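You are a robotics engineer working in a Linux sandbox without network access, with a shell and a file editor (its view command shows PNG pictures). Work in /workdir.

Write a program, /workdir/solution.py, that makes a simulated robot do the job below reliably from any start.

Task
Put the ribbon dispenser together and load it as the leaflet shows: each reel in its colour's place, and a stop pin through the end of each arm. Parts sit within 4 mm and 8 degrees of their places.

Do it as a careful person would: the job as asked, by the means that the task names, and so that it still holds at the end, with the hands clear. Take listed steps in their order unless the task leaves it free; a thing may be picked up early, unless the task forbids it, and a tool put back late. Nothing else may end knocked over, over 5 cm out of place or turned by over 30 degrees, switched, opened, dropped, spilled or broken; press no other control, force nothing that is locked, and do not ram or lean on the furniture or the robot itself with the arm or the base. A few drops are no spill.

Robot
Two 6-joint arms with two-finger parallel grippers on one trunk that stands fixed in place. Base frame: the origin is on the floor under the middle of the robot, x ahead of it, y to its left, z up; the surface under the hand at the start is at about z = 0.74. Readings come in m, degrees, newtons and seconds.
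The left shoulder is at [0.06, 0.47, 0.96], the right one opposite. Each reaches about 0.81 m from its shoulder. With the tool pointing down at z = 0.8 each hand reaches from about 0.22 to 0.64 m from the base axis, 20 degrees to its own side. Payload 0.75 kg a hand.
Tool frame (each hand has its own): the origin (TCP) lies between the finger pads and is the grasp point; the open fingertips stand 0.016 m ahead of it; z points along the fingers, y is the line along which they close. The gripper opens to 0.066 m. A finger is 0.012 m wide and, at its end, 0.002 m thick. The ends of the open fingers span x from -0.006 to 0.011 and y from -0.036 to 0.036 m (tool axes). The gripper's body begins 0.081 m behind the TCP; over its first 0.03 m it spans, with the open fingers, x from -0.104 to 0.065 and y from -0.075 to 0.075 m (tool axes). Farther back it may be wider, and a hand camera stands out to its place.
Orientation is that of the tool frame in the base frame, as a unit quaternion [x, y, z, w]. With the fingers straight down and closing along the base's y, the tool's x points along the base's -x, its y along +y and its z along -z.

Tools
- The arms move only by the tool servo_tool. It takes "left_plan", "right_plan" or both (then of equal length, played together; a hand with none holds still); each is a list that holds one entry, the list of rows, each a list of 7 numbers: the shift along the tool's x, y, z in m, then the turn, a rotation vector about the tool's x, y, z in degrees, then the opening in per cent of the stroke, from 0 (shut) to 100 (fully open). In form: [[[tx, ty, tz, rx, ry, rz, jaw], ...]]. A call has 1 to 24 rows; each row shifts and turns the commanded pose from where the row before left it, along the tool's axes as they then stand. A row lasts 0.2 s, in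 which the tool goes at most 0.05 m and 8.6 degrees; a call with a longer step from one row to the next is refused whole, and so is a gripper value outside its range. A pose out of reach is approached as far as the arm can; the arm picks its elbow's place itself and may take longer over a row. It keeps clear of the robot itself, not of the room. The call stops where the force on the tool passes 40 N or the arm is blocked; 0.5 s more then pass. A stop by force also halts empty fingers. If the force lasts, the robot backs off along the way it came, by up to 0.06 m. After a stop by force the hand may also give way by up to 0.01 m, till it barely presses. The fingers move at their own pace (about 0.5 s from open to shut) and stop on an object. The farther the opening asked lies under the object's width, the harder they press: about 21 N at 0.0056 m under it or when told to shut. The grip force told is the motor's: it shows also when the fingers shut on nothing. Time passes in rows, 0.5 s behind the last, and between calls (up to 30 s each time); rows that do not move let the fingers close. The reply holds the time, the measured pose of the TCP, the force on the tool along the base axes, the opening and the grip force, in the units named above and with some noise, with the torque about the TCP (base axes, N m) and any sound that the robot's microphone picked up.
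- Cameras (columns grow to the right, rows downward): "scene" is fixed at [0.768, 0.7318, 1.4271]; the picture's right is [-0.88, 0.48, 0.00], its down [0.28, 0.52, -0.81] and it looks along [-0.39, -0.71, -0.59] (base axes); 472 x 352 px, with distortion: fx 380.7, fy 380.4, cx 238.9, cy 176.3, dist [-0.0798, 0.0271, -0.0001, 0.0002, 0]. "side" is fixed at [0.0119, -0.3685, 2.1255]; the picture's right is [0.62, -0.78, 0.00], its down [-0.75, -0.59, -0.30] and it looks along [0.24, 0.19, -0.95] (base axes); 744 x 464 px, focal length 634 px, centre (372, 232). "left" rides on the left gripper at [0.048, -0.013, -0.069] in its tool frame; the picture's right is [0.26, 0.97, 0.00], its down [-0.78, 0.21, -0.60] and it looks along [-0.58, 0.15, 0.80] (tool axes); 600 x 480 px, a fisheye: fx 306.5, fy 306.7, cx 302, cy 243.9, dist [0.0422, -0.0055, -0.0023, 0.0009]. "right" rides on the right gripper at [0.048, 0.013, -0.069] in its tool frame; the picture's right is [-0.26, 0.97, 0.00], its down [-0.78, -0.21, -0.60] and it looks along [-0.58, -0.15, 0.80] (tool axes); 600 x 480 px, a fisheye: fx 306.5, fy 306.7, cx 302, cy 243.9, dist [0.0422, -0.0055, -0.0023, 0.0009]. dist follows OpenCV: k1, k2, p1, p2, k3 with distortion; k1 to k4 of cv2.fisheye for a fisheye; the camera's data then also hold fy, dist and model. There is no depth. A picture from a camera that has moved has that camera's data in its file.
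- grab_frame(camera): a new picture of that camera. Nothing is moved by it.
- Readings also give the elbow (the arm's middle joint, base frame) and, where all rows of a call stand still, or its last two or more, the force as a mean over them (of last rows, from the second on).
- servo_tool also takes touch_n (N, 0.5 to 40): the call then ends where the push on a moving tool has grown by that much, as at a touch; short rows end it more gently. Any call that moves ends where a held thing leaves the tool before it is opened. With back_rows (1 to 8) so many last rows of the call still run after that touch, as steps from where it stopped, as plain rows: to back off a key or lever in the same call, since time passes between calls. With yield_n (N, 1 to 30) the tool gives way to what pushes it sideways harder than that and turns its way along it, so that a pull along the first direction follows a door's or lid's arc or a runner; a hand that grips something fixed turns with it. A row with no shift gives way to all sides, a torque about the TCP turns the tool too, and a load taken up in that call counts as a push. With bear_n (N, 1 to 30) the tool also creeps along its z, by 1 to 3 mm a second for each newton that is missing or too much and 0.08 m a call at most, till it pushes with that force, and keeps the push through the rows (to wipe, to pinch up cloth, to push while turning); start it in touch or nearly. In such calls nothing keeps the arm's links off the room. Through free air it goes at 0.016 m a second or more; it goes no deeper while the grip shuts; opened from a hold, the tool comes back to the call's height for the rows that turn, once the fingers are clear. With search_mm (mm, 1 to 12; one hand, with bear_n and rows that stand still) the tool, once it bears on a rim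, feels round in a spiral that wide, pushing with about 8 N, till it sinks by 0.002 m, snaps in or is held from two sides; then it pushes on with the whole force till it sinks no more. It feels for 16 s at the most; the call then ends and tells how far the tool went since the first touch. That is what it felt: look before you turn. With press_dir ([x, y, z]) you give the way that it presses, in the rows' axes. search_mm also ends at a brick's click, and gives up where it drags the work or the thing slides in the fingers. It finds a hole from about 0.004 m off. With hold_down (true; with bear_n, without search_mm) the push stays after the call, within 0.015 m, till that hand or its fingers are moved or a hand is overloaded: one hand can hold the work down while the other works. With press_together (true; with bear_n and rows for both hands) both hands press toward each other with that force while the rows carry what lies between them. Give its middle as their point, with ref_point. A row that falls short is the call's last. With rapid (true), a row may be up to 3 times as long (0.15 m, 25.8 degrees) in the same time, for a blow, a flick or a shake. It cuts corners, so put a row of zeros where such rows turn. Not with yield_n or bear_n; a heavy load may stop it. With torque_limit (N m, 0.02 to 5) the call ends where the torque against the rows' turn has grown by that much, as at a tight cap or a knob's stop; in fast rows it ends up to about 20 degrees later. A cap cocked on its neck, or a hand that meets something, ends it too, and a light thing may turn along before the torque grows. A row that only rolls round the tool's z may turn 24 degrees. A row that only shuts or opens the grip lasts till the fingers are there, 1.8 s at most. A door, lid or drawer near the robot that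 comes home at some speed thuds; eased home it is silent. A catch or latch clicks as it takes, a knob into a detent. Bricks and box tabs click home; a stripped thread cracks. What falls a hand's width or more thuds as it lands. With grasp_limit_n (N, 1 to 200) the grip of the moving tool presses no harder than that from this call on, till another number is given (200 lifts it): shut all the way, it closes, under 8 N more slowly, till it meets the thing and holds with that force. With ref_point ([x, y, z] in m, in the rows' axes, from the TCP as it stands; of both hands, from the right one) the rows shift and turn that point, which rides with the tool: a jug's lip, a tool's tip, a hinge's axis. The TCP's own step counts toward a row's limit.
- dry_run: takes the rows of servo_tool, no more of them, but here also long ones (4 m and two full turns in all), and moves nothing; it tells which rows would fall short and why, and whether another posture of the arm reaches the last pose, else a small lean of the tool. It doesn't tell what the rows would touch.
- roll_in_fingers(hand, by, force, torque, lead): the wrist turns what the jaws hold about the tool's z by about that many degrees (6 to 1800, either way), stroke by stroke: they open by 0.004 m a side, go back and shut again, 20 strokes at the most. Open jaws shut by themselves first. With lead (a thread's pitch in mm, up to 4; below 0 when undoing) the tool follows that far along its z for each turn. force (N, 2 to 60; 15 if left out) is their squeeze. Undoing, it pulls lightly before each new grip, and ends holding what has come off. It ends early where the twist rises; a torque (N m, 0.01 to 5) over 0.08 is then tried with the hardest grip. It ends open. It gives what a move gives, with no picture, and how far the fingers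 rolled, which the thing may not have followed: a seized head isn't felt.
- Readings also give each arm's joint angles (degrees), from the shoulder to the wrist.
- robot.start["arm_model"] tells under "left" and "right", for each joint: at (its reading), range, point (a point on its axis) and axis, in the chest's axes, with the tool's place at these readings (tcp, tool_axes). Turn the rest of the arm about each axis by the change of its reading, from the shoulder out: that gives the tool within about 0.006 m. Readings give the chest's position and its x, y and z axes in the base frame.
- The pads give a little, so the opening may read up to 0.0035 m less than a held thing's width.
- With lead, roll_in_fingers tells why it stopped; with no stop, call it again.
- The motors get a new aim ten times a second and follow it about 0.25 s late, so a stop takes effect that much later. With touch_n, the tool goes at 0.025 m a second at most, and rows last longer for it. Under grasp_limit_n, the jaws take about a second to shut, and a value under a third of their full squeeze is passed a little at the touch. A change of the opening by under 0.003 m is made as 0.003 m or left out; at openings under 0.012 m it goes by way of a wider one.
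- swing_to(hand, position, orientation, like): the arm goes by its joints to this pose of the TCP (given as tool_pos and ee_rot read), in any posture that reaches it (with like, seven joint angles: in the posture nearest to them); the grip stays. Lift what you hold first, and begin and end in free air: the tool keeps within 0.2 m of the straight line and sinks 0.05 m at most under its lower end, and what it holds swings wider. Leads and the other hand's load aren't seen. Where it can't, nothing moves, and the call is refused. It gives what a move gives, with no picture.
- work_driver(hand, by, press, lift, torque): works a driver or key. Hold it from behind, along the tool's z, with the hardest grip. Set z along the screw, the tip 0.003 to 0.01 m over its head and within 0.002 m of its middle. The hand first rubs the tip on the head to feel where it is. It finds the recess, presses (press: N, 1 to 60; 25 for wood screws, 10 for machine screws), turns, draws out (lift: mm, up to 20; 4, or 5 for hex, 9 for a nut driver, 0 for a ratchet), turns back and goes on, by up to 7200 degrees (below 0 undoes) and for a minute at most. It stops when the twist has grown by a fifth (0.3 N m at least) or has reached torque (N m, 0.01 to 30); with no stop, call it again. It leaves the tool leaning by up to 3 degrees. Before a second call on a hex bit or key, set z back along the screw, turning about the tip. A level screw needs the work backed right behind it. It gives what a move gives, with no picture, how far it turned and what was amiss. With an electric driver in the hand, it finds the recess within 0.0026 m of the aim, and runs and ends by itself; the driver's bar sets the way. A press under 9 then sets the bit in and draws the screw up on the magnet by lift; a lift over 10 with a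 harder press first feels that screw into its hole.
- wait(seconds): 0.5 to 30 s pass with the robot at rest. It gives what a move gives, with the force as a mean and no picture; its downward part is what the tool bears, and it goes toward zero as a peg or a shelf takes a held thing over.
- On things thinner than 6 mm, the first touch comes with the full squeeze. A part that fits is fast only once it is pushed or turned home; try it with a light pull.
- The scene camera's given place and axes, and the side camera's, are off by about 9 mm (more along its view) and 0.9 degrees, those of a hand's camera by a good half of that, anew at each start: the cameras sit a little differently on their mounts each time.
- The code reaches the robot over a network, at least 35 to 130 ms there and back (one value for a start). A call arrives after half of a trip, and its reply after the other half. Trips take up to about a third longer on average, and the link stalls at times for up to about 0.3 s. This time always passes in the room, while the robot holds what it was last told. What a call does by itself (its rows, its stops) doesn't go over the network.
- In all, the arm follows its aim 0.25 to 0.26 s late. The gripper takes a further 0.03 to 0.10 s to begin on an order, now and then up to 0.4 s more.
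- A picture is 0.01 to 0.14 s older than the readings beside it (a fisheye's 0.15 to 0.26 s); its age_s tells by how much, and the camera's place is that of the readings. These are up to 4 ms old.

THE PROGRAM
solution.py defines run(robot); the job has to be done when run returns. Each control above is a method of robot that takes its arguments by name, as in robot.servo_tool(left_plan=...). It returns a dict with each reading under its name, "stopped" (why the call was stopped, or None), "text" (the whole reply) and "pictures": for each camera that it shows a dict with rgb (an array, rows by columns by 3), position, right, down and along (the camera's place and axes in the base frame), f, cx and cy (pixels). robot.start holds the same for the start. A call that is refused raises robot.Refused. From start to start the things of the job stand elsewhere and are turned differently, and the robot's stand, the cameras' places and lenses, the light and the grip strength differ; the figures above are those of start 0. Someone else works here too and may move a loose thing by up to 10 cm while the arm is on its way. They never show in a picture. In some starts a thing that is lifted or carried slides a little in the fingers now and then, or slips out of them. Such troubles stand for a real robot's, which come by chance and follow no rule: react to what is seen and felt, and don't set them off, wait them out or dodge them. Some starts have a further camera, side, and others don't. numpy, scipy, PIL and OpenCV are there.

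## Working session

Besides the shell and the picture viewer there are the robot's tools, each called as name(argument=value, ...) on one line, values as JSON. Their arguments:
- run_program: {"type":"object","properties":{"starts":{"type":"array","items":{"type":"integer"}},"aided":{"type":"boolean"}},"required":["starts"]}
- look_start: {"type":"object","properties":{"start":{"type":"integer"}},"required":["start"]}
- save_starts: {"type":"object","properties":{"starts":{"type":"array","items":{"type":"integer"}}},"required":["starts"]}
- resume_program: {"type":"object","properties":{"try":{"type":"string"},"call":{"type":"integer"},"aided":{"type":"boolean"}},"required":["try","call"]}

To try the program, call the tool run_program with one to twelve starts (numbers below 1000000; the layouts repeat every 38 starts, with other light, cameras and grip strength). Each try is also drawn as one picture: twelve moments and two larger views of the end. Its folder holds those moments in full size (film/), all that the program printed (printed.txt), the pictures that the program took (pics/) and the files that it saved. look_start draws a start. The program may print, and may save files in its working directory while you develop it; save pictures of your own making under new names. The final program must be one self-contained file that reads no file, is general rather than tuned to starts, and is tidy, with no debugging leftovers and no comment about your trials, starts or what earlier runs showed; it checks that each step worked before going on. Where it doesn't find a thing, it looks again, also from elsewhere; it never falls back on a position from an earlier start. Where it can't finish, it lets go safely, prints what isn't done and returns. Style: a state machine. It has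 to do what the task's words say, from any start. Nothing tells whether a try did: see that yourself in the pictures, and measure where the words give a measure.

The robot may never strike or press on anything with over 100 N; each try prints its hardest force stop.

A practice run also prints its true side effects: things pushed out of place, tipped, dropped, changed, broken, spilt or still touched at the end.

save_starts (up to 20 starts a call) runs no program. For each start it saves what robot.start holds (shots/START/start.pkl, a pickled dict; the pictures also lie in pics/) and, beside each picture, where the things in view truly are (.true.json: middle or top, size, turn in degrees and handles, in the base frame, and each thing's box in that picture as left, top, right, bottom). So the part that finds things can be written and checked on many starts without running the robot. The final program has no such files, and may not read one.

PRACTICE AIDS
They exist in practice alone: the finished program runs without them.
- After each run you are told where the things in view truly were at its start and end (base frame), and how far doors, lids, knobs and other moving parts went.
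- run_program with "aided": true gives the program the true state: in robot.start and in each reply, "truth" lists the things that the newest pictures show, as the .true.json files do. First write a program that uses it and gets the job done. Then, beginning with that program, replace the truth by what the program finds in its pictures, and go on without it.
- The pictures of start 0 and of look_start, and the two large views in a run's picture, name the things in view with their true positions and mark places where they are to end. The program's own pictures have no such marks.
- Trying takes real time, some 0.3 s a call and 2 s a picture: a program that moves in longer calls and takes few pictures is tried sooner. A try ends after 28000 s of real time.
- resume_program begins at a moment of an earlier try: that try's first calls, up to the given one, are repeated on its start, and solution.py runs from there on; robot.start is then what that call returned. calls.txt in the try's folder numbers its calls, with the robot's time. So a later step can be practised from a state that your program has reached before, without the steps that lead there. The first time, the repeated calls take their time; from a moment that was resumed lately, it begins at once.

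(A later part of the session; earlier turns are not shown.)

```bash
cd /workdir && sed -n 400,760p src/g_job.py
```

```text
        log('in hand', tp(hold @ upright.pose), arm.width)
        if self.hangs_loosely():
            arm.glide(raised(arm.pose, min((stood - self.where('upright'))[2, 3], 0)), step=0.004, free=False)
            self.let_go('left', stood)
            raise Trouble('the upright has slid in the fingers')
        return 'seat_upright'

    def hangs_loosely(self):
        """Whether the upright has slid so far that the fingers hold it only by its top."""
        return inverse(self.part('upright').pose)[2, 3] > UPRIGHT_GRIP[2] + 0.016

    def seat_upright(self):
        """Dips a corner of the tenon into the slot, slides it against two walls, straightens it and pushes it home.

        The plate pivots in the fingers at the least push on that corner, so the hand bears down only at the end."""
        arm, foot, upright = self.arms['left'], self.part('foot'), self.part('upright')

        def at(*place):
            return self.seat() @ tenon_pose(*place) @ inverse(upright.pose)

        def bear(T, force):
            arm.bear(T, self.seat()[:3, :3] @ force, apply(upright.pose, TENON_CORNER))
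            self.stir()

        def measure():
            """Where the tenon's corner is from that of the slot's mouth, in mm, and its forward tilt in degrees."""
            if upright in self.glance('right', 'foot', 'upright'):
                raise Trouble('the tenon does not show')
            T = inverse(self.seat()) @ self.world.pose(upright)
            log('==', ((apply(T, TENON_CORNER) - TENON_CORNER * [1, 1, 0]) / MM).round(1), tp(T)[3:].round(1), tp(self.seat())[[0, 1, 5]])
            return *(apply(T, TENON_CORNER) - TENON_CORNER * [1, 1, 0]) / MM, deg(np.arcsin(T[2, 1]))

        arm.travel(at([0, 0, 45]))
        self.look('left', 'upright')
        if self.hangs_loosely():
            return 'put_down'
        arm.glide(at([0, 0, 18]))
        self.watch('right', apply(self.seat(), box([0.0095, -0.03, 0.001], [0.0096, 0.03, 0.015])), unit([-0.7, -0.7, 0.5]))
        arm.mark_exit(Z)
        arm.glide(at([4, 7, 9], *TENON_TILT))
        self.look('right', 'foot', 'upright')
        arm.glide(at([4, 7, 3], *TENON_TILT), step=0.003)
        arm.settle(at([4, 7, 3], *TENON_TILT), mm=[1.2, 2, 1.2], degrees=[1, 1, 0.7], point=upright.pose @ shift(TENON_CORNER))
        bear(at([4, 7, -2.2], *TENON_TILT), [0, 0, -1])
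        bear(at([0, 7, -2.8], *TENON_TILT), [-1.5, 0, -1])
        if measure()[2] > -1.2:
            raise Trouble('the tenon missed its slot')
        bear(at([0, 7, -4], 0, TENON_TILT[1]), [-1, 0, -1])
        for _ in range(3):
            bear(at([0, 0, -4.5], 0, TENON_TILT[1]), [0, -1, 0])
            if measure()[1] < 2:
                break
        for _ in range(3):
            bear(at([0, -2, -2.8], 0, -0.5), [0, -1, 0])
            tilt = measure()[3]
            if tilt < 2:
                break
        if tilt > 3.5:
            raise Trouble('the tenon does not come straight')
        for depth, force in ((9, 2), (20, 5), (20, 10), (20, 20)):
            bear(at([0, 0, -depth]), [0, 0, -force])
            _, _, height, tilt = measure()
            if height < -19.2 or tilt > 3.5 or height > -4:
                break
        if height > -18.5:
            raise Trouble('the tenon does not go home')
        bear(at([0, 0, -20]), [0, 0, -5])
        self.world.reframe(foot, inverse(foot.pose) @ self.seat())
        self.world.put(upright, foot, np.eye(4), spread(0.15, 0.2))
        arm.grip(0.04)
        arm.mark_exit(-arm.pose[:3, 2], 0.06)
        arm.leave()
        self.stir()
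        self.look('right', 'upright')
        return 'decide'

    # ------------------------------------------------------------ picking up

    def take(self, name, hands, holds, opening):
        """Picks a reel or a pin up, with the first of the hands and in the first of the holds that will do."""
        part = self.part(name)
        rooms = {hand: Room(self.world, hand, opening, ignore=[part], alone=True) for hand in hands}

        def merit(hand, k, spin):
            poses = [self.where(name) @ shift(height * Z) @ turn(Z * spin) @ holds[k] for height in (0.05, 0.012, 0)]
            ease = self.ease(hand, *poses)
            if ease == -np.inf:
                return ease
            path = [self.arms[hand].reach(T) for T in poses]
            gaps = [rooms[hand].gap(joints) for joints in path]
            cost = 2 * hands.index(hand) + 0.5 * k + 0.05 * abs(path[-1][5])
            return ease + np.interp(min(gaps[:2]), [0, 0.009, 0.015], [-5, 0, 0.25]) - cost if min(gaps) > 0.002 else -np.inf

        def grasp(height):
            return self.where(name) @ shift(height * Z) @ turn(Z * spin) @ holds[k]

        options = list(itertools.product(hands, range(len(holds)), rad(np.arange(0, 360, 10))))
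        hand, k, spin = choose(options, merit, f'the {name} is out of reach')
        arm = self.arms[hand]
        self.park(OTHER[hand])
        arm.opening = opening
        arm.travel(grasp(0.05))
        arm.mark_exit(self.where(name)[:3, 2], -0.01)
        self.look(hand, name)
        arm.glide(grasp(0.022))
        arm.settle(grasp(0.022), mm=2.5, degrees=3)
        arm.glide(grasp(0), step=0.005)
        arm.settle(grasp(0), mm=[1.2, 2, 1.2] if part.shape is REEL else 1.0, degrees=3, tries=5)
        self.close_on(hand, part, holds[k])
        arm.leave()
        self.look(hand, name)
        log('in hand', name, k, tp(holds[k] @ part.pose), arm.width)

    def close_on(self, hand, part, hold):
        arm = self.arms[hand]
        opening = arm.opening
        arm.grip(0)
        if not -0.005 < arm.width - part.shape.girth < 0.002:
            arm.grip(opening)
            part.lost = part.parent is None
            raise Trouble(f'the fingers missed the {part.name}')
        self.world.put(part, arm.tool, inverse(hold), spread(2, np.array([2, 2, 0.1 if part.shape.round else 1])))

    # ------------------------------------------------------------ the reels

    def on_rod(self, out):
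        """A frame on the present step's rod, in the upright's frame: some way out, z outward, y level."""
        _, rod, side, _ = STEPS[self.step]
        return frame([side * out, *RODS[rod][:2]], side * X, side * Y)

    def reel_home(self):
        """How far out on its rod the middle of the present step's reel belongs."""
        return PLATE_HALF + (STEPS[self.step][3] + 0.5) * REEL_WIDTH

    def take_reel(self):
        name, _, side, _ = STEPS[self.step]
        first = -side if self.failures[self.step, 'take_reel'] % 3 == 2 else side
        self.take(name, [HAND_FOR[first], HAND_FOR[-first]], [REEL_HOLD, reel_hold(rad(42))], STROKE)
        return 'decide'

    def hand_over(self):
        """Passes a reel to the hand on the side of its rod, which takes it from behind, a quarter turn further round."""
        name, _, side, _ = STEPS[self.step]
        reel, hand = self.part(name), HAND_FOR[side]
        taker, giver = self.arms[hand], self.arms[OTHER[hand]]
        options = []
        for x, spin, quarter in itertools.product((0.04, 0.08, 0.12), rad(np.arange(-90, 91, 15)), (1, -1)):
            place = frame([self.site[0, 3] + x, 0, 0.97], -SIDE[hand] * Y, SIDE[hand] * X) @ turn(Z * spin)
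            options.append((place, turn(np.pi * Y) @ turn(Z * quarter * np.pi / 2) @ REEL_HOLD))

        def merit(place, hold):
            given, taken = place @ inverse(reel.pose), place @ hold
            return (min(self.ease(giver.hand, given), self.ease(hand, place @ shift(-0.05 * Z) @ hold, taken))
                    - 0.2 * (given[2, 2] + taken[2, 2]))

        place, hold = choose(options, merit, 'the hands can not meet')
        self.park(hand)
        giver.travel(place @ inverse(reel.pose))
        taker.opening = STROKE
        taker.travel(self.where(name) @ shift(-0.05 * Z) @ hold)
        taker.mark_exit(-place[:3, 2])
        self.look(hand, name)
        taker.glide(self.where(name) @ shift(-0.022 * Z) @ hold)
        taker.settle(self.where(name) @ shift(-0.022 * Z) @ hold, mm=2, degrees=3)
        taker.glide(self.where(name) @ hold, step=0.005)
        taker.settle(self.where(name) @ hold, mm=1.5, degrees=3, tries=3)
        self.close_on(hand, reel, REEL_HOLD)
        taker.way_out = None
        giver.mark_exit(place[:3, 2], 0.05)
        giver.grip(STROKE)
        self.park(giver.hand)
        self.look(hand, name)
        log('in hand', tp(REEL_HOLD @ reel.pose))
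        return 'thread_reel'

    def thread_reel(self):
        """Brings the reel down in front of its rod, which it hides from there, and slides it on as far as the hand can."""
        name, rod, side, _ = STEPS[self.step]
        reel, upright, hand = self.part(name), self.part('upright'), HAND_FOR[side]
        arm, start = self.arms[hand], RODS[rod][3] + REEL_WIDTH / 2

        def at(out, aside=0 * Z):
            return self.where('upright') @ self.on_rod(out) @ shift(aside) @ inverse(reel.pose)

        def out():
            self.look(hand, name, 'upright')
            return side * self.world.pose(reel, upright)[0, 3]

        self.park(OTHER[hand])
        arm.travel(raised(at(start + 0.025), 0.07))
        out()
        arm.glide(at(start + 0.018))
        outward = side * self.where('upright')[:3, 0]
        arm.mark_exit(outward)
        for short in arm.line_up(lambda n: at(start + 0.003, probe(n, 0.0004)), -outward, reel.pose[:3, 3], 0.6, out):
            arm.run(0, short + 0.011)
            self.stir(pressed=True)
            reached = out()
            log('tried', tp(inverse(self.on_rod(start)) @ self.world.pose(reel, upright)))
            if reached < start - 0.004:
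                break
            self.stir()
        else:
            raise Trouble(f'the {name} does not go onto its rod')
        arm.glide(at(max(self.reel_home() - 0.001, RODS[rod][3] - 0.06)), step=0.005, free=False)
        self.stir(pressed=True)
        self.world.put(reel, upright, self.on_rod(out()), spread(np.array([0.4, 0.4, 1.5]), np.array([1, 1, 0.1])))
        arm.grip(STROKE)
        arm.mark_exit(unit(2 * outward + Z), 0.045)
        arm.leave()
        self.stir()
        self.look(hand, 'upright', name)
        return 'push_reel'

    def push_reel(self):
        """Pushes a reel that is not home along its rod, with the fingertips on either side of the rod."""
        name, _, side, _ = STEPS[self.step]
        reel, upright, hand = self.part(name), self.part('upright'), HAND_FOR[side]
        arm, home, out = self.arms[hand], self.reel_home(), side * reel.pose[0, 3]

        def at(out):
            return (self.where('upright') @ self.on_rod(out + REEL_WIDTH / 2) @ leaning(0 * Z, rad(50), 0, np.pi)
                    @ shift([0.001, 0, -0.016]))

        log('home?', round(home * 1000, 1), round(out * 1000, 1))
        if out < home + 0.002:
            self.placed.add(name)
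            return 'decide'
        self.park(OTHER[hand])
        arm.opening = STROKE
        arm.travel(at(out + 0.025))
        arm.mark_exit(side * self.where('upright')[:3, 0], home - out + 0.005)
        arm.grip(0.026)
        arm.glide(at(home - 0.002), step=0.004, free=False)
        self.stir()
        self.world.put(reel, upright, self.on_rod(home), spread(np.array([0.4, 0.4, 2.5]), np.array([1, 1, 0.1])))
        arm.leave()
        self.look(hand, 'upright', name)
        return 'push_reel'

    # ------------------------------------------------------------ the pins

    def socket(self):
        """The mouth of the present step's hole in the upright's frame; z points up and x to the robot's left."""
        _, rod, side, _ = STEPS[self.step]
        y, z, hole, _ = RODS[rod]
        return standing(side * hole, y, z + ROD_RADIUS, np.pi)

    def pin_tip(self):
        """Where the tip of the present step's pin is, from the mouth of its hole."""
        pin = self.world.pose(self.part(STEPS[self.step][0]), self.part('upright'))
        return apply(inverse(self.socket()) @ pin, -PIN_SHAFT * Z)

    def pin_home(self):
        return self.pin_tip()[2] < 0.003 - PIN_SHAFT

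    def watch_socket(self, hand, distance):
        self.watch(hand, apply(self.where('upright') @ self.socket(), [[0.008 * SIDE[hand], 0, z] for z in (0.002, 0.03)]),
                   unit([-0.3, SIDE[hand], 0.6]), distance)

    def hold_for_pin(self):
        """Only the right hand reaches the pins. For a left end it leans over the reels and holds the pin high up."""
        home, side = self.where('upright') @ self.socket(), STEPS[self.step][2]

        def merit(lean, hold):
            return self.ease('right', raised(home @ hold, 0.04), home @ hold) - 0.6 * lean

        leans, height = (rad([25, 30]), 0.007) if side > 0 else (rad([28, 32, 36, 40, 44]), 0.010)
        return choose([(lean, pin_hold(lean, height)) for lean in leans], merit, 'the hole is out of reach')[1]

    def take_pin(self):
        self.take(STEPS[self.step][0], ['right'], [self.hold_for_pin()], 0.03)
        return 'fit_pin'

    def fit_pin(self):
        """Lowers the pin onto its hole, changing the aim after each miss, and lets it go when it is in.

        The aim lies a little toward the rod's end: that way the upright rocks, and so gives way to the pin."""
        name, _, side, _ = STEPS[self.step]
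        arm, pin, upright, socket = self.arms['right'], self.part(name), self.part('upright'), self.socket()

        def at(aside, height):
            return self.where('upright') @ socket @ shift(aside + (height + PIN_SHAFT) * Z) @ inverse(pin.pose)

        def tip():
            if side < 0:
                self.glance('right', name)
            self.look(HAND_FOR[side], 'upright', name)
            return self.pin_tip()

        self.park('left')
        arm.travel(at(0 * Z, 0.025))
        if side < 0:
            self.watch_socket('left', 0.12)
        tip()
        arm.mark_exit(Z)
        outward, point = -0.0004 * side * X, apply(pin.pose, -PIN_SHAFT * Z)
        for short in arm.line_up(lambda n: at(outward + probe(n, 0.00025), 0.0025), -Z, point, 0.35, tip):
            arm.run(0, short + 0.006)
            self.stir(pressed=True)
            reached = tip()
            log('tried', (reached * 1000).round(2))
            if reached[2] < -0.0017 and norm(reached[:2]) < 0.002:
                break
            self.stir()
        else:
            raise Trouble(f'the {name} does not go into its hole')
        deepest = -0.012 if side > 0 else -0.0065
        for _ in range(4):
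            arm.glide(at(0 * Z, max(reached[2] - 0.005, deepest)), step=0.002, free=False)
            self.stir(pressed=True)
            reached = tip()
            log('sunk', (reached * 1000).round(2), tp(inverse(socket) @ self.world.pose(pin, upright))[3:5], tp(upright.pose)[4])
            if reached[2] < 0.65 * deepest:
                break
        if reached[2] > -0.003 or norm(reached[:2]) > 0.002:
            raise Trouble(f'the {name} has stuck')
        self.world.put(pin, upright, socket, spread(np.array([0.3, 0.3, 3]), np.array([1, 1, 0.1])))
        arm.grip(0.024)
        arm.mark_exit(unit(0.75 * Z - arm.pose[:3, 2]), 0.033)
        arm.leave()
        self.stir()
        tip()
        return 'press_pin'

    def press_pin(self):
        """Presses with the shut fingers on the head of a pin that has not dropped home."""
        name, _, side, _ = STEPS[self.step]
        if self.pin_home():
            self.placed.add(name)
            return 'decide'
        arm, pin, hold = self.arms['right'], self.part(name), self.hold_for_pin()
        tips = np.array([0.007, 0, 0.016])
        home = self.where('upright') @ self.socket() @ shift(PIN_HEAD * Z - apply(hold, tips)) @ hold
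        self.park('left')
        arm.opening = 0.0
        arm.travel(raised(home, 0.025))
        arm.mark_exit(Z)
        arm.bear(home, -3 * Z, tips)
        self.stir()
        self.world.put(pin, self.part('upright'), self.socket(), spread(np.array([0.3, 0.3, 3]), np.array([1, 1, 0.1])))
        self.park(OTHER[HAND_FOR[side]])
        self.watch_socket(HAND_FOR[side], 0.16)
        self.look(HAND_FOR[side], 'upright', name)
        return 'press_pin'


def run(robot):
    job = Job(robot)
    while job.state is not None:
        job.advance()
    print('Not in place: ' + ', '.join(job.undone()) + '.' if job.undone() else 'The dispenser is built and loaded.')
```

```bash
cd /workdir && cat src/f_motion.py; cat src/z_dev.py
```

```text
# ---------------------------------------------------------------- keeping clear

class Trouble(Exception):
    """A step can't be done or didn't work."""


class Refusal(Trouble):
    """The robot refused a call and did not move."""


class Room:
    """What one arm, with what it holds, has to keep clear of as things stand now."""

    def __init__(self, world, hand, width=None, ignore=(), alone=False):
        self.world, self.hand = world, hand
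        held = [part for part in world.parts if part.parent is world.tool[hand]]
        self.balls = np.vstack([hand_balls(world.chain[hand].width if width is None else width)]
                               + [carry(part.pose, part.shape.balls) for part in held])
        solids = [np.array([[0, 0, 1, -TABLE]]), TRUNK] + world.fences
        for part in world.parts:
            if part not in held and part not in ignore:
                T = world.pose(part)
                solids += [np.c_[planes[:, :3] @ T[:3, :3].T, planes[:, 3] - planes[:, :3] @ T[:3, :3].T @ T[:3, 3]]
                           for planes in part.shape.solids]
        self.planes = np.vstack(solids).astype(np.float32)
        self.starts = np.cumsum([0] + [len(planes) for planes in solids[:-1]])
        far = world.chain[OTHER[hand]]
        self.far = self.body(far.hand, far.joints, hand_balls(far.width)) + [0, 0, 10 * alone, 0]

    def body(self, hand, joints, balls):
        return np.vstack([carry(self.world.tool_at(hand, joints), balls), arm_balls(hand, joints)])

    def gap(self, joints, apart=0.025):
        """The least distance from things at these joint angles; from the other arm, what is over apart."""
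        balls = self.body(self.hand, joints, self.balls)
        heights = np.c_[balls[:, :3], np.ones(len(balls))].astype(np.float32) @ self.planes.T
        things = (np.maximum.reduceat(heights, self.starts, axis=1).min(1) - balls[:, 3]).min()
        arm = (cdist(balls[:, :3], self.far[:, :3]) - balls[:, 3:] - self.far[:, 3]).min()
        return min(things, arm - apart)

    def free(self, a, b, margin):
        """Whether the straight way of the joints is clear; near its ends it may be as tight as they are."""
        length = np.abs(b - a) @ LEVERS
        ends = self.gap(a) - 0.002, self.gap(b) - 0.002
        for s in np.linspace(0, 1, int(length / 0.02) + 2)[1:-1]:
            wanted = min(margin, ends[0] + 0.1 * s * length, ends[1] + 0.1 * (1 - s) * length)
            if self.gap(a + s * (b - a)) < wanted:
                return False
        return True

    def route(self, start, goal):
        """Joint angles to pass on the way to a goal, the goal included, with as wide a margin as can be had."""
        world, hand, random = self.world, self.hand, self.world.random
        ends = [world.tool_at(hand, q) for q in (start, goal)]
        for margin, attempts in ((0.025, 40), (0.011, 80), (0.004, 200)):
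            if self.free(start, goal, margin):
                return [goal]
            for attempt in range(attempts):
                rise = min(0.03 + 0.02 * attempt, random.uniform(0.02, 0.25))
                scatter = min(0.003 * attempt, 0.08)
                vias = [shift(rise * (Z - random.uniform(0, 0.8) * T[:3, 2]) + scatter * random.standard_normal(3)) @ T
                        @ turn(3 * scatter * random.standard_normal(3)) for T in ends]
                vias = [q for q in (world.joints_for(hand, T) for T in vias) if q is not None and self.gap(q) > margin]
                for way in [[q] for q in vias] + [vias] * (len(vias) == 2):
                    if all(self.free(a, b, margin) for a, b in zip([start] + way, way + [goal])):
                        return way + [goal]
        raise Trouble(f'there is no clear way for the {hand} arm')


# ---------------------------------------------------------------- driving the arms

LEVERS = np.array([0.6, 0.6, 0.45, 0.2, 0.22, 0.1])
STIFFNESS = np.array([43, 265, 227, 78, 37, 10.4])
RUN_UP = 0.012
SCATTER = rad([0.06, 0.08, 0.1, 0.1, 0.09, 0.12])


def wrist_radius(q):
    return UPPER_ARM[0] * np.cos(q[1]) + UPPER_ARM[2] * np.sin(q[1]) + FOREARM * np.sin(q[1] + q[2])


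def sag(q):
    """How far the command of each joint lies from where the arm's weight lets it rest."""
    return rad([0.0, -2.52 * wrist_radius(q), -0.18 - 0.9 * wrist_radius(q), 0.0, 0.0, 0.0])


def play(hand, q):
    """How far the command of each joint has to lead it before its friction lets it move."""
    return rad([0.28 - 0.045 * SIDE[hand], 1.6 * wrist_radius(q), 0.48, 0.13, 0.12, 0.3])


class Arm:
    """One arm. Its joints stick: each trails its command by its play, to either side of a slowly changing lag."""

    def __init__(self, rig, hand):
        self.rig, self.world, self.hand = rig, rig.world, hand
        self.tool, self.chain = self.world.tool[hand], self.world.chain[hand]
        self.opening, self.lag, self.way_out, self.course = STROKE, np.zeros(6), None, None
        self.relax()

    @property
    def pose(self):
        return self.world.pose(self.tool)

    @property
    def width(self):
        return self.chain.width

    def at_rest(self):
        """The command at which the joints stay where they are without straining."""
        return self.chain.joints + sag(self.chain.joints) + self.lag

    def reach(self, T):
        joints = self.world.joints_for(self.hand, T, 0.0)
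        if joints is None:
            raise Trouble(f'out of reach for the {self.hand} arm')
        return joints

    def relax(self):
        """Takes in that the robot has given up its command and rests where it is."""
        self.command, self.command_known, self.strain = self.at_rest(), False, np.zeros(6)
        self.aim = forward(self.hand, self.command)

    def row(self, T):
        """The row that takes the commanded pose to T, in the round numbers that the robot works with."""
        step = twist_of(inverse(self.aim) @ T)
        way, spin = step[:3].round(4), deg(step[3:]).round(1)
        self.aim = self.aim @ nudge(np.r_[way, rad(spin)])
        return [*way.tolist(), *spin.tolist(), round(100 * self.opening / STROKE, 1)]

    def steps(self, start, goal):
        """Joint angles from start (left out) to goal, each within a row's reach of the one before."""
        for n in itertools.count(int(np.abs(goal - start).sum() / rad(12)) + 1):
            path = np.linspace(start, goal, n + 1)
            poses = [forward(self.hand, q) for q in path]
            moves = np.array([twist_of(inverse(A) @ B) for A, B in zip(poses, poses[1:])])
            if norm(moves[:, :3], axis=1).max() < 0.035 and norm(moves[:, 3:], axis=1).max() < rad(7):
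                return list(path[1:])

    def send(self, commands, **options):
        """Commands joint angles, as rows of tool steps. Gives whether all rows ran."""
        path = [self.command]
        for goal in commands:
            path += self.steps(path[-1], goal)
        for first in range(1, len(path), 24):
            aim, rows = self.aim, [self.row(forward(self.hand, q)) for q in path[first:first + 24]]
            try:
                reply = self.rig.call('servo_tool', **{self.hand + '_plan': [rows]}, **options)
            except Refusal:
                self.aim = aim
                raise
            self.command, stopped = path[first + len(rows) - 1], reply['stopped'] or 'short' in reply['text']
            if stopped:
                self.relax()
            self.rig.check_loads()
            if stopped:
                return False
        return True

    def follow(self, path, free=True, **options):
        """Leads the joints through some angles, making up for their play. In free air the lag is learnt."""
        start = last = self.chain.joints.copy()
        lead, way, commands = self.command - self.strain - start, np.zeros(6), []
        self.strain = np.zeros(6)
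        for joints in path:
            moving = np.abs(joints - last) > rad(0.02)
            way = np.where(moving, np.sign(joints - last), way)
            lead = np.where(moving, sag(joints) + self.lag + way * play(self.hand, joints), lead)
            commands.append(joints + lead)
            last = np.where(moving, joints, last)
        done = self.send(commands, **options)
        if done and free and self.command_known:
            self.lag += 0.4 * (way != 0) * (self.command - self.at_rest() - way * play(self.hand, last))
        return done

    def glide(self, T, step=0.01, **options):
        """Moves the tool along a straight line."""
        return self.follow([self.reach(P) for P in line(self.pose, T, step)], **options)

    def bear(self, goal, force, point, **options):
        """Leads the tool to a pose in touch with something, on which a point of it then exerts a force."""
        poses = line(self.pose, goal, 0.002, rad(1))
        poses += poses[-1:] * (5 - len(poses))
        last, way, commands = self.chain.joints, np.zeros(6), []
        for k, T in enumerate(poses):
            joints, push = self.reach(T), force @ T[:3, :3]
            strain = np.r_[push, np.cross(point, push)] @ jacobian(self.hand, joints) / STIFFNESS
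            way = np.clip(way + (joints - last) / rad(0.1), -1, 1)
            share = min(1.0, (k + 1) / (0.6 * len(poses)))
            lead = sag(joints) + self.lag + way * play(self.hand, joints)
            commands.append(joints + lead + share * strain + (1 - share) * self.strain)
            last = joints
        self.strain = strain
        return self.send(commands, **options)

    def anchor(self):
        """Makes the command known again by giving it as a pose in the base frame."""
        T, s, q = forward(self.hand, self.command), SIDE[self.hand], deg(self.command).tolist()
        position, quaternion = T[:3, 3].round(4), Rotation.from_matrix(T[:3, :3]).as_quat().round(3)
        try:
            reply = self.rig.call('swing_to', hand=self.hand, position=position.tolist(), orientation=quaternion.tolist(),
                                  like=[-s * q[0], q[1], 0.0, q[2], -s * q[3], q[4], -s * q[5]])
        except Refusal:
            return
        self.aim = shift(position) @ turn(Rotation.from_quat(quaternion).as_rotvec())
        self.command_known = not reply['stopped']

    def mark_exit(self, way, further=0.0):
        """Notes the way out of the close quarters that lie ahead; it ends abreast of the tool, or further out."""
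        self.way_out = way, self.pose[:3, 3] @ way + further

    def leave(self):
        """Takes the way out of close quarters, if the hand is in any."""
        if self.way_out is not None:
            (way, end), self.way_out = self.way_out, None
            poses = line(self.pose, shift(way * max(end - self.pose[:3, 3] @ way, 0)) @ self.pose, 0.006)
            path = [self.world.joints_for(self.hand, T, -rad(4)) for T in poses]
            self.follow([joints for joints in path if joints is not None], free=False)

    def travel(self, T):
        """Takes the tool through free air to a pose, round whatever stands in the way."""
        self.leave()
        goal = self.reach(T)
        for _ in range(3):
            room = Room(self.world, self.hand)
            if room.gap(goal) < -0.002:
                raise Trouble(f'there is no room for the {self.hand} hand')
            if not self.command_known and room.gap(self.chain.joints) > 0.015:
                self.anchor()
            way = room.route(self.chain.joints, goal)
            before = ([self.chain.joints] + way)[-2]
            rest = np.abs(goal - before) @ LEVERS
            ease = [goal + (before - goal) * left / rest for left in (0.03, 0.015, 0.005) if left < rest]
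            if self.follow(way[:-1] + ease + [goal]):
                if not self.command_known and room.gap(self.chain.joints) > 0.015:
                    self.anchor()
                return
        raise Trouble(f'the {self.hand} arm was stopped on its way')

    def miss(self, T, point):
        """The twist that takes a frame fixed in the tool to where it is when the tool is at T."""
        return twist_of(inverse(self.pose @ point) @ T @ point)

    def trim(self, T, point, tolerance, free=True):
        """One small step toward T, by those joints whose own scatter does the least harm to the point."""
        J = adjoint(inverse(point)) @ jacobian(self.hand, self.chain.joints) / tolerance[:, None]
        wanted, best = self.miss(T, point) / tolerance, (np.inf, None)
        for used in itertools.product((False, True), repeat=6):
            part = J * used
            step = np.linalg.solve(part.T @ part + np.eye(6) / rad(8) ** 2, part.T @ wanted)
            cost = norm(part @ step - wanted) ** 2 + norm(part * SCATTER) ** 2
            best = min(best, (cost, step), key=lambda pair: pair[0])
        return self.follow([self.chain.joints + best[1] * k for k in (0.6, 1.0)], free)

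    def settle(self, T, mm=1.0, degrees=1.5, point=np.eye(4), tries=6):
        """Trims until a frame fixed in the tool is within the tolerances, given along and about its own axes."""
        tolerance = np.sqrt(np.diag(spread(np.array(mm), np.array(degrees))))
        for _ in range(tries):
            if np.abs(self.miss(T, point) / tolerance).max() < 1:
                return True
            self.trim(T, point, tolerance)
            if norm(self.miss(T, point)[:3]) > 0.006:
                raise Trouble(f'the {self.hand} hand is blocked')
        return np.abs(self.miss(T, point) / tolerance).max() < 1

    def run(self, start, end):
        """Drives along the course between two distances from its goal, with all play taken up in its direction."""
        goal, way = self.course
        sense = np.sign(self.reach(goal) - self.reach(shift(-RUN_UP * way) @ goal))
        commands = []
        for share in np.sin(np.linspace(0, np.pi / 2, int(4 + (end - start) / 0.005))):
            distance = start + share * (end - start)
            joints, behind = self.reach(shift(distance * way) @ goal), rad(0.5) * min(distance / RUN_UP, 0)
            commands.append(joints + sag(joints) + self.lag + sense * (play(self.hand, joints) + behind))
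        if start < 0:
            commands = 2 * [commands[0] - 2 * sense * play(self.hand, commands[0])] + commands
        self.strain = np.zeros(6)
        self.send(commands)

    def line_up(self, target, way, point, mm, look):
        """Again and again brings a point of the tool to a target, which each look corrects, to within a distance
        across a way, and yields how far short of it the point is. The target depends on the number of yields so far.

        The arm takes the same run-up each time, so that its error repeats and can be aimed off."""
        aim, hits, misses = -0.002 * way, 0, 0
        for landing in range(40):
            T = target(hits)
            self.course = shift(aim) @ T, way
            self.run(-RUN_UP, 0)
            aim = aim + max(1 / (landing + 1), 0.3) * np.clip(apply(T - self.pose, point), -0.005, 0.005)
            look()
            miss = apply(target(hits) - self.pose, point)
            log('    lined', (miss * 1000).round(2), (aim * 1000).round(2))
            if norm(np.cross(miss, way)) < mm * MM * (1 + 0.2 * misses) and abs(miss @ way) < 0.003:
                hits, misses = hits + 1, -1
                yield miss @ way
            misses += 1
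            if misses > 12 or hits > 9:
                return

    def grip(self, opening, force=200):
        self.opening = float(np.clip(opening, 0, STROKE))
        self.send([self.command], grasp_limit_n=force)


class Rig:
    """The robot's controls, with every reply passed on to the estimate."""

    def __init__(self, robot, world):
        self.robot, self.world = robot, world
        self.take(robot.start)
        self.arms = {hand: Arm(self, hand) for hand in SIDE}

    def take(self, reply):
        self.reply = reply
        for hand in SIDE:
            self.world.track(hand, read_joints(reply, hand), reply[hand + '_gripper_width'])

    def call(self, tool, **arguments):
        try:
            self.take(getattr(self.robot, tool)(**arguments))
        except self.robot.Refused as refusal:
            raise Refusal(f'the robot refused a call: {refusal}')
        return self.reply

    def check_loads(self):
        for hand, arm in self.arms.items():
            part = self.world.load(hand)
            if part is not None and arm.width < 0.4 * part.shape.girth:
                self.world.lose(part)
                raise Trouble(f'the {part.name} has slipped out of the {hand} hand')

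    def view(self, hand):
        """A picture from a hand's camera, taken when the arms are at rest."""
        self.call('wait', seconds=0.5)
        self.check_loads()
        picture = self.robot.grab_frame(camera=hand)['pictures'][hand]
        chain = self.world.chain[hand]
        view = View(picture, hand, chain.joints, chain.width)
        self.world.begin(view)
        return view
import pickle,os,time,sys,glob,traceback
np.set_printoptions(suppress=True,linewidth=200,precision=2)
def sd(C): s=np.sqrt(np.abs(np.diag(C))); return np.r_[s[:3]*1000,deg(s[3:])].round(2)
def tw(t): return np.r_[t[:3]*1000,deg(t[3:])].round(2)
def tp(T): return tw(twist_of(T))
LOG=open('log.txt','w')
def log(*a): print(*a,file=LOG,flush=True)
class Counted:
    def __init__(s,r): s.r=r; s.n=0; s.start=r.start; s.Refused=r.Refused
    def __getattr__(s,k):
        f=getattr(s.r,k)
        def g(**a):
            out=f(**a); s.n+=1
            if k not in('wait','grab_frame'):
                h='left' if 'left_plan' in a or a.get('hand')=='left' else 'right'
                opt={x:y for x,y in a.items() if not x.endswith('plan') and k!='swing_to' and x!='press_dir'}
                log(f"   [{s.n}] {out['time']} {k[:5]} {h[0]} n={len(a.get(h+'_plan',[[]])[0])} {opt or ''} p={out[h+'_tool_pos']} F={out[h+'_contact_force']} w={out[h+'_gripper_width']}",
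                    {x:y for x,y in out.items() if y is not None and x not in s.start and x not in('pictures','text') and 'mean force' not in x and 'allow' not in x} or '',out['stopped'] or '')
                s.text=out['text']
            return out
        return g
DUMP=False; FITS=[]; VIEW=[None,0]
_fit=World.fit
def _fit2(self,view,part,*a,**k):
    f=_fit(self,view,part,*a,**k); f.view=view; f.name=part.name; f.screens=self.screens(view.hand,part) if DUMP else None; FITS.append(f); return f
World.fit=_fit2
def flush():
    v=VIEW[0]
    if v is not None:
        im=cv2.resize(v.rgb[...,::-1],None,fx=2,fy=2,interpolation=cv2.INTER_CUBIC); txt=[]
        for f in FITS:
            if f.view is not v or not hasattr(f,'outline'): continue
            txt.append(f'{f.name}:{f.support:.2f}/{f.evidence:.0f}/{f.surprise:.0f}')
            for p,m,c in zip(f.outline.pixels(f.pose)[0],f.met,f.outline.clear):
                cv2.circle(im,tuple(((p+0.5)*2-0.5).round().astype(int)),1,(0,255,0) if m and c else (0,0,255) if c else (255,128,0),-1)
        cv2.imwrite(f'o{VIEW[1]:04d}.jpg',im[::-1,::-1],[cv2.IMWRITE_JPEG_QUALITY,85]); log(f'  view {VIEW[1]} {v.hand[0]}',*[t for t in txt if not t.startswith('None')])
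        if DUMP: pickle.dump((v.rgb,v.centre,v.focal,v.lens,v.hand,v.width,[(f.name,f.pose,f.support,f.screens.solids,f.screens.balls) for f in FITS if f.view is v and hasattr(f,'outline') and f.name]),open(f'f{VIEW[1]:04d}.pkl','wb'))
    FITS.clear(); VIEW[0]=None
_view=Rig.view
def _view2(self,hand,*a,**k):
    flush(); v=_view(self,hand,*a,**k); VIEW[:]=[v,self.robot.n]; return v
Rig.view=_view2
_call=Rig.call
def _call2(self,*a,**k): flush(); return _call(self,*a,**k)
Rig.call=_call2
class Pk(pickle.Pickler):
    def persistent_id(s,o):
        if isinstance(o,Counted): return 'robot'
        if isinstance(o,Shape):
            for k,v in globals().items():
                if v is o: return k
        if isinstance(o,type) and globals().get(o.__name__) is o: return o.__name__
def save(job):
    job.rig.take(job.rig.robot.wait(seconds=0.5)); r=job.rig.reply
    job.rig.reply={k:v for k,v in r.items() if k!='pictures'}
    n=job.rig.robot.n
    with open(f"ck_{r['time']}_{r['left_tool_pos'][0]}_{r['right_tool_pos'][0]}_{n}.pkl",'wb') as f: Pk(f).dump(job)
    log(f"STATE {job.state} {getattr(job,'step','')} at call {n}, t={r['time']}, cpu={time.process_time():.0f}")
def load(robot):
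    robot=Counted(robot); r=robot.start
    if r['time']<0.3: return Job(robot)
    key=np.array([r['time'],r['left_tool_pos'][0],r['right_tool_pos'][0]]); log('resume at',key.tolist())
    f=min(sorted(glob.glob("/workdir/runs/*/ck_*.pkl")),key=lambda f:np.abs(np.array(f.split('ck_')[1].split('_')[:3],float)-key)@[1,3000,3000]); log(f)
    u=pickle.Unpickler(open(f,'rb')); u.persistent_load=lambda k: robot if k=='robot' else globals()[k]
    robot.n=int(f[:-4].split('_')[-1]); job=u.load()
    return job
def report(job):
    W=job.world
    log('PARTS',*[f"{p.name} {tp(W.pose(p))[:3].round(0)};" for p in W.parts]); log('offsets',[deg(W.chain[h].offsets) for h in SIDE])
def drive(job,until=(),troubles=12):
    try:
        while job.state and job.state not in until and sum(job.failures.values())<troubles:
            if job.state not in('decide','recover'): save(job)
            job.advance()
        save(job); print('undone:',job.undone())
    except Exception:
        flush(); log(traceback.format_exc()); print(traceback.format_exc().splitlines()[-1])
    flush(); report(job)
_trim=Arm.trim
def _trim2(self,T,point,*a,**k):
    m=self.miss(T,point); r=_trim(self,T,point,*a,**k); log('    trim',tw(m),'->',tw(self.miss(T,point))); return r
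Arm.trim=_trim2
```

```bash
cd /workdir && cat src/d_world.py; cat src/c_vision.py
```

```text
# ---------------------------------------------------------------- the estimate of robot and parts

FIT_ERROR = spread(0.12, 0.12)
WANDER = spread(0.5, 0.12)


def standing_doubt(shape, mm, degrees):
    """The covariance of a part that stands flat at a known level."""
    return spread(np.array([mm, mm, 0.5]), np.array([0.15, 0.15, 0.1 if shape.round else degrees]))


def sliding(mm, degrees):
    """The covariance of a slide over a level top."""
    return spread(np.array([mm, mm, 0]), np.array([0, 0, degrees]))


class Node:
    """A frame whose pose in its parent's frame is part of the filter's state."""

    def __init__(self, name, parent, pose, columns, shape=None):
        self.name, self.parent, self.pose, self.columns, self.shape = name, parent, pose, columns, shape
        self.lost = False


class Chain:
    """An arm's joints as a frame: their readings are known, their offsets are part of the filter's state."""

    def __init__(self, hand, parent, columns):
        self.hand, self.parent, self.columns = hand, parent, columns
        self.joints, self.offsets, self.width = np.zeros(6), np.zeros(6), STROKE

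    @property
    def pose(self):
        return forward(self.hand, self.joints + self.offsets)


class World:
    """A Kalman filter over a tree of frames: the arms' errors, the cameras' mounts and the parts' poses."""

    def __init__(self):
        self.covariance, self.nodes, self.parts, self.fences = np.zeros((0, 0)), [], [], []
        self.random = np.random.default_rng(0)
        self.chain, self.tool, self.camera = {}, {}, {}
        for hand, s in SIDE.items():
            base = self.add(hand + ' base', None, np.eye(4), spread(1.5 * (1 + 0.3 * s), 0.05))
            self.chain[hand] = Chain(hand, base, self.grow(np.diag(rad([0.8, 1, 1.2, 2, 2.5, 2.5]) ** 2)))
            self.tool[hand] = self.add(hand + ' tool', self.chain[hand], np.eye(4), WANDER)
            self.camera[hand] = self.add(hand + ' camera', self.tool[hand], CAMERA_MOUNT[hand],
                                         spread(np.array([3.5, 3.5, 6]), 0.45))

    def grow(self, covariance):
        n = len(self.covariance)
        self.covariance = np.pad(self.covariance, (0, 6))
        self.covariance[n:, n:] = covariance
        return slice(n, n + 6)

    def add(self, name, parent, pose, covariance, shape=None):
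        node = Node(name, parent, pose, self.grow(covariance), shape)
        self.nodes.append(node)
        if shape is not None:
            self.parts.append(node)
        return node

    def discard(self, part):
        self.parts.remove(part)
        self.nodes.remove(part)
        self.covariance = np.delete(np.delete(self.covariance, part.columns, 0), part.columns, 1)
        for node in self.nodes:
            if node.columns.start > part.columns.start:
                node.columns = slice(node.columns.start - 6, node.columns.start)

    def pose(self, node, within=None):
        T = np.eye(4)
        while node is not None:
            T, node = node.pose @ T, node.parent
        return T if within is None else inverse(self.pose(within)) @ T

    def slope(self, node, within=None):
        """How a frame's pose, in the base frame or within another frame, depends on the filter's state."""
        J, T, link = np.zeros((6, len(self.covariance))), np.eye(4), node
        while link is not None:
            own = jacobian(link.hand, link.joints + link.offsets) if isinstance(link, Chain) else np.eye(6)
            J[:, link.columns] = adjoint(inverse(T)) @ own
            T, link = link.pose @ T, link.parent
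        return J if within is None else J - adjoint(inverse(T) @ self.pose(within)) @ self.slope(within)

    def doubt(self, node, within=None):
        J = self.slope(node, within)
        return J @ self.covariance @ J.T

    def correct(self, J, prior, twist, posterior):
        """Takes in that a pose with the slope J and the covariance prior was found at twist, with posterior."""
        gain = self.covariance @ J.T @ np.linalg.inv(prior)
        self.covariance = self.covariance - gain @ (prior - posterior) @ gain.T
        self.covariance = (self.covariance + self.covariance.T) / 2
        change = gain @ twist
        for node in self.nodes:
            node.pose = node.pose @ nudge(change[node.columns])
        for chain in self.chain.values():
            chain.offsets = chain.offsets + change[chain.columns]

    def loosen(self, node, covariance):
        self.covariance[node.columns, node.columns] += covariance

    def put(self, node, parent, pose, covariance):
        """Forgets what was known of a frame's pose and starts from a new guess."""
        node.parent, node.pose, node.lost = parent, pose, False
        self.covariance[node.columns] = self.covariance[:, node.columns] = 0
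        self.loosen(node, covariance)

    def reframe(self, node, T):
        """Gives a frame another of the poses in which its part looks the same."""
        F = np.eye(len(self.covariance))
        F[node.columns, node.columns] = adjoint(inverse(T))
        node.pose, self.covariance = node.pose @ T, F @ self.covariance @ F.T

    def load(self, hand):
        """The part that a hand holds, or None."""
        return next((part for part in self.parts if part.parent is self.tool[hand]), None)

    def lose(self, part):
        """Takes in that a part has fallen: it is somewhere below."""
        self.put(part, None, standing(*self.pose(part)[:2, 3], TABLE), spread(1, 1))
        part.lost = True

    def track(self, hand, joints, width):
        """Takes in an arm's readings. The errors that its offsets don't explain change as the arm moves."""
        chain, tool = self.chain[hand], self.tool[hand]
        kept = np.exp(-norm(joints - chain.joints) / 1.0)
        chain.joints, chain.width = joints, width
        tool.pose = nudge(kept * twist_of(tool.pose))
        self.covariance[tool.columns] *= kept
        self.covariance[:, tool.columns] *= kept
        self.loosen(tool, (1 - kept ** 2) * WANDER)

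    def tool_at(self, hand, joints):
        """Where the tool truly is when the joints read these angles."""
        chain = self.chain[hand]
        return chain.parent.pose @ forward(hand, joints + chain.offsets) @ self.tool[hand].pose

    def joints_for(self, hand, T, margin=rad(2)):
        """What the joints read when the tool truly is at T, or None if that is out of reach."""
        chain = self.chain[hand]
        joints = solve(hand, inverse(chain.parent.pose) @ T @ inverse(self.tool[hand].pose))
        if joints is None or leeway(joints - chain.offsets) < margin:
            return None
        return joints - chain.offsets

    def screens(self, hand, but=None, parts=True, camera=None):
        """What may hide something from a hand's camera: the robot, the table and all parts but one."""
        back = inverse(self.pose(self.camera[hand]) if camera is None else camera)
        solids = [(back, np.array([[0, 0, 1, -TABLE]]), 0.002)]
        for part in self.parts if parts else ():
            if part is not but and not part.lost:
                solids += [(back @ self.pose(part), planes, 0.0008) for planes in part.shape.solids]
        shrink = 0.0005 if but is not None and but.parent is self.tool[hand] else -0.0015
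        solids += [(inverse(self.camera[hand].pose), planes, shrink) for planes in Fingers(self.chain[hand].width).solids]
        far = self.chain[OTHER[hand]]
        tool = back @ self.pose(self.tool[far.hand])
        solids += [(tool, planes, -0.0015) for planes in Fingers(far.width).solids]
        balls = np.vstack([carry(tool, hand_balls(far.width)), carry(back, arm_balls(far.hand, far.joints))])
        return Screens(solids, balls[balls[:, 3] > 0] * [1, 1, 1, 1.25])

    def fit(self, view, part, shape=None, doubt=None, guess=None):
        """Fits a part to a view, searching within a doubt or starting from a guess in the camera's frame."""
        camera = self.camera[view.hand]
        T, J = self.pose(part, camera), self.slope(part, camera)
        start = None if guess is None else twist_of(inverse(T) @ part.shape.nearest(guess, T))
        fit = Fit(view, shape or part.shape, T, J @ self.covariance @ J.T + FIT_ERROR, self.screens(view.hand, part),
                  self.random, doubt, start)
        fit.slope = J
        return fit

    def accept(self, fit, least=0.55):
        """Takes a fit in if it is good. Gives True, False, or None if the part is out of sight."""
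        if fit.evidence < 6:
            return None
        if fit.support < least or fit.surprise > 30:
            return False
        self.correct(fit.slope, fit.prior, fit.twist, fit.covariance)
        return True

    def observe(self, view, part, least=0.55):
        place = self.pose(part, self.camera[view.hand])[:3, 3]
        if angle_between(place, Z) > 1.1 + np.arctan2(part.shape.radius, norm(place)):
            return None
        return self.accept(self.fit(view, part), least)

    def begin(self, view):
        """Makes the view's readings the current ones, with the noise that they have."""
        self.track(view.hand, view.joints, view.width)
        self.loosen(self.tool[view.hand], spread(0.1, 0.05))

    def observe_fingers(self, view):
        return self.accept(self.fit(view, self.tool[view.hand], Fingers(view.width)))


# ---------------------------------------------------------------- pictures

class View:
    """A picture from a hand's fisheye camera, with that arm's joint angles and opening."""

    def __init__(self, picture, hand, joints, width):
        self.hand, self.joints, self.width = hand, joints, width
        self.rgb = picture['rgb']
        self.lab = cv2.cvtColor(self.rgb.astype(np.float32) / 255, cv2.COLOR_RGB2Lab)
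        self.centre = np.float32([picture['cx'], picture['cy']])
        self.focal, self.lens = np.float32([picture['f'], picture['fy']]), np.float32([*picture['dist'][::-1], 1])
        self.size = np.array(self.rgb.shape[1::-1])
        self.ridges = {}

    def project(self, points):
        """Pixels of points given in the camera's frame."""
        off = np.hypot(points[..., 0], points[..., 1]) + 1e-12
        angle = np.minimum(np.arctan2(off, points[..., 2]), 1.6)
        return self.centre + self.focal * points[..., :2] * (angle * np.polyval(self.lens, angle ** 2) / off)[..., None]

    def inside(self, pixels):
        return (((pixels > 6) & (pixels < self.size - 7)).all(-1)
                & (norm((pixels - self.centre) / self.focal, axis=-1) < 1.08))

    def sample(self, image, pixels):
        """Values of an image at a two-dimensional array of pixels."""
        pixels = pixels.astype(np.float32)
        return cv2.remap(image, pixels[..., 0], pixels[..., 1], cv2.INTER_LINEAR, borderMode=cv2.BORDER_REPLICATE)

    def cells(self, points, tangents):
        """Where in the ridge maps some edge samples fall: direction, row and column."""
        pixels = self.project(points)
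        ahead = self.project(points + 5e-4 * tangents) - pixels
        direction = np.round(np.arctan2(ahead[..., 0], -ahead[..., 1]) / (np.pi / 8)).astype(int) % 8
        u, v = np.clip(pixels + 0.5, 0, self.size - 1).astype(int).transpose(2, 0, 1)
        return direction, v, u

    def channels(self, shape):
        """The image in which a shape's edges are sought: the dark fingers need no colour."""
        if isinstance(shape, Fingers):
            return np.dstack([self.rgb.max(2).clip(50, 130).astype(np.float32)] * 3) / 3
        return self.lab * np.float32([1, 1.5, 1.5])

    def ridge_maps(self, shape, blur):
        """For eight directions of an edge's normal: how surely (0 to 255) such an edge runs within about blur pixels."""
        key = isinstance(shape, Fingers)
        if (key, 0) not in self.ridges:
            image = cv2.GaussianBlur(self.channels(shape), (0, 0), 1.0)
            gx, gy = (cv2.Sobel(image, -1, *order) / 8 for order in ((1, 0), (0, 1)))
            xx, xy, yy = (gx * gx).sum(2), (gx * gy).sum(2), (gy * gy).sum(2)
            direction, strength = np.arctan2(2 * xy, xx - yy), (xx + yy) / (xx + yy + 4.0)
            self.ridges[key, 0] = [np.uint8(255 * strength * np.maximum(np.cos(direction - k * np.pi / 4), 0) ** 2)
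                                   for k in range(8)]
        if (key, blur) not in self.ridges:
            disc = cv2.getStructuringElement(cv2.MORPH_ELLIPSE, (2 * blur - 1,) * 2)
            self.ridges[key, blur] = np.array([cv2.GaussianBlur(cv2.dilate(m, disc), (0, 0), 0.6 * blur)
                                               for m in self.ridges[key, 0]])
        return self.ridges[key, blur]


def behind(points, T, planes, shrink):
    """Which points a convex solid at the pose T hides from an eye at the origin."""
    normals = planes[:, :3] @ T[:3, :3].T
    start = planes[:, 3] - normals @ T[:3, 3] + shrink
    end = points @ normals.T + start
    cut = start / (start - end + 1e-15)
    enter = np.where((start > 0) & (end <= 0), cut, 0).max(1)
    leave = np.where((start <= 0) & (end > 0), cut, 1).min(1)
    return (enter < leave) & ~((start > 0) & (end > 0)).any(1)


class Screens:
    """What may hide things from a camera: convex solids and balls, in the camera's frame."""

    def __init__(self, solids, balls):
        self.solids, self.balls = solids, balls

    def hide(self, points):
        hidden = np.zeros(len(points), bool)
        for T, planes, shrink in self.solids:
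            hidden |= behind(points, T, planes, shrink)
        if len(self.balls):
            depth = self.balls[:, :3] @ unit(points).T
            miss = (self.balls[:, :3] ** 2).sum(1)[:, None] - depth ** 2
            hidden |= ((miss < self.balls[:, 3:] ** 2) & (depth > 0) & (depth < norm(points, axis=1))).any(0)
        return hidden


class Outline:
    """The samples of a shape's edges that a view should show if the shape is at T in the camera's frame."""

    def __init__(self, view, shape, T, screens):
        self.view, self.shape = view, shape
        eye = inverse(T)[:3, 3]
        groups = shape.edges(eye)
        samples = np.vstack(groups)
        group = np.repeat(np.arange(len(groups)), [len(g) for g in groups])
        pitch = np.array([norm(g[1, :3] - g[0, :3]) for g in groups])[group]
        sight = unit(eye - samples[:, :3])
        facing = np.c_[(sight * samples[:, 6:9]).sum(1), (sight * samples[:, 9:12]).sum(1)]
        crease = (facing.min(1) > 0) & ((samples[:, 6:9] * samples[:, 9:12]).sum(1) < 0.9)
        self.points, self.tangents = samples[:, :3], samples[:, 3:6]
        points = apply(T, self.points)
        keep = (facing.max(1) > 0.1) & view.inside(view.project(points))
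        if not isinstance(shape, Fingers):
            own = Screens([(T, planes, 0.0008) for planes in shape.solids], [])
            keep[keep] = ~own.hide(points[keep])
            keep[keep] = ~screens.hide(points[keep])
        self.points, self.tangents, self.weights = self.points[keep], self.tangents[keep], samples[keep, 12]
        self.crease, group = crease[keep], group[keep]
        pixels, normals = self.pixels(T)
        apart = pixels[None] - pixels[:, None]
        across = np.abs((apart * normals[:, None]).sum(2))
        along = np.abs((apart * (normals[:, ::-1] * [1, -1])[:, None]).sum(2))
        pitch = pitch[keep] * view.focal[0] / norm(points[keep], axis=1)
        beside = (np.abs(normals @ normals.T) > 0.9) & (along < 0.6 * pitch + 1) & (group[:, None] != group)
        beside &= self.crease[:, None] | ~self.crease
        self.clear = ~(beside & (across < 3.5)).any(1)

    def pixels(self, T):
        """The samples' pixels and the edges' normals in the picture."""
        pixels = self.view.project(apply(T, self.points))
        ahead = self.view.project(apply(T, self.points + 1e-4 * self.tangents))
        return pixels, unit(ahead - pixels)[:, ::-1] * [1, -1]

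    def slopes(self, T, normals):
        """How far each sample moves across its edge, in pixels, for a unit twist of the shape."""
        here = self.view.project(apply(T, self.points))
        return np.array([((self.view.project(apply(T @ nudge(1e-5 * d), self.points)) - here) * normals).sum(1)
                         for d in np.eye(6)]).T / 1e-5

    def scores(self, T, twists, blur):
        """How well the picture's edges agree with the outline for each of many twists of the shape."""
        turns = Rotation.from_rotvec(twists[:, 3:]).as_matrix()
        points = apply(T, np.einsum('kij,nj->kni', turns, self.points) + twists[:, None, :3])
        cells = self.view.cells(points, np.einsum('kij,nj->kni', T[:3, :3] @ turns, self.tangents))
        weights = self.weights * np.where(self.crease, 0.4, 1.0)
        return self.view.ridge_maps(self.shape, blur)[cells] @ weights / (255 * weights.sum())

    def measure(self, image, T, reach):
        """The nearest strong edge across each sample: its offset and its steepness."""
        pixels, normals = self.pixels(T)
        steps = np.arange(-reach - 3, reach + 3.01, 0.5)
        across = pixels[:, None] + steps[:, None] * normals[:, None]
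        along = (normals[:, ::-1] * [1, -1])[:, None]
        profile = sum(self.view.sample(image, across + k * along) for k in (-1.5, -0.5, 0.5, 1.5)) / 4
        steep = norm(ndimage.gaussian_filter1d(profile, 1.8, axis=1, order=1), axis=2) * 2
        peak = (steep[:, 1:-1] >= steep[:, :-2]) & (steep[:, 1:-1] > steep[:, 2:]) & (np.abs(steps[1:-1]) <= reach)
        best = (steep[:, 1:-1] * peak * np.exp(-0.6 * (steps[1:-1] / reach) ** 2)).argmax(1)
        rows = np.arange(len(pixels))
        a, b, c = (steep[rows, best + k] for k in range(3))
        offsets = steps[best + 1] + np.clip(0.25 * (a - c) / (a - 2 * b + c - 1e-9), -0.25, 0.25)
        return normals, offsets, b * peak[rows, best]


def search(outline, T, covariance, blur, random):
    """The twist within a covariance at which an outline agrees best with the picture, from coarse to fine."""
    values, vectors = np.linalg.eigh(covariance)
    root = vectors * np.sqrt(values.clip(0))
    tries = random.standard_normal((2500, 6)) * 1.3
    tries[0] = 0
    for step, scale in ((0.4, blur), (0.2, (blur + 1) // 2), (0.1, (blur + 3) // 4), (0.04, 1), (0.0, 1)):
        merit = outline.scores(T, tries @ root.T, scale) - 0.004 * (tries ** 2).sum(1)
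        best = tries[np.argsort(-merit)[:30]]
        tries = np.vstack([best, np.repeat(best, 25, 0) + step * random.standard_normal((750, 6))])
    return root @ best[0]


class Fit:
    """A shape fitted to a view, from a guess T of its pose in the camera's frame and that guess's covariance."""

    def __init__(self, view, shape, T, covariance, screens, random, doubt=None, start=None):
        self.twist, self.prior, self.covariance = np.zeros(6), covariance, covariance
        self.support = self.evidence = self.surprise = 0.0
        if start is not None:
            self.twist = start
        else:
            outline = Outline(view, shape, T, screens)
            if len(outline.points) < 8:
                return
            doubt = covariance if doubt is None else doubt
            slopes = outline.slopes(T, outline.pixels(T)[1])
            blur = np.percentile(np.sqrt(((slopes @ doubt) * slopes).sum(1)), 80)
            if blur > 1.8:
                self.twist = search(outline, T, doubt, int(np.clip(blur / 2.5, 1, 8)), random)
        image, prior = view.channels(shape), np.linalg.inv(covariance)
        for reach, anew in ((4.0, self.twist.any()), (3.0, False), (2.0, True), (2.0, False)):
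            now = T @ nudge(self.twist)
            if anew:
                outline = Outline(view, shape, now, screens)
                if outline.clear.sum() < 8:
                    return
            normals, offsets, steepness = outline.measure(image, now, reach)
            slopes = outline.slopes(now, normals)
            weights = outline.weights * outline.clear * np.clip((steepness - 0.7) / 3, 0, 1) / 0.3 ** 2
            step = np.zeros(6)
            for scale in (reach / 2, reach / 3, reach / 4):
                trust = weights / (1 + ((offsets - slopes @ step) / scale) ** 2) ** 2
                information = prior + slopes.T @ (slopes * trust[:, None])
                step = np.linalg.solve(information, slopes.T @ (trust * offsets) - prior @ self.twist)
            self.twist = twist_of(nudge(self.twist) @ nudge(step))
        self.pose, self.covariance = T @ nudge(self.twist), np.linalg.inv(information)
        self.outline, self.met = outline, (np.abs(offsets - slopes @ step) < 0.9) & (steepness > 1.2)
        counted = outline.weights * outline.clear * np.where(outline.crease, 0.3, 1.0)
        self.evidence = counted.sum()
        self.support = counted @ self.met / self.evidence
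        self.surprise = self.twist @ prior @ self.twist
```

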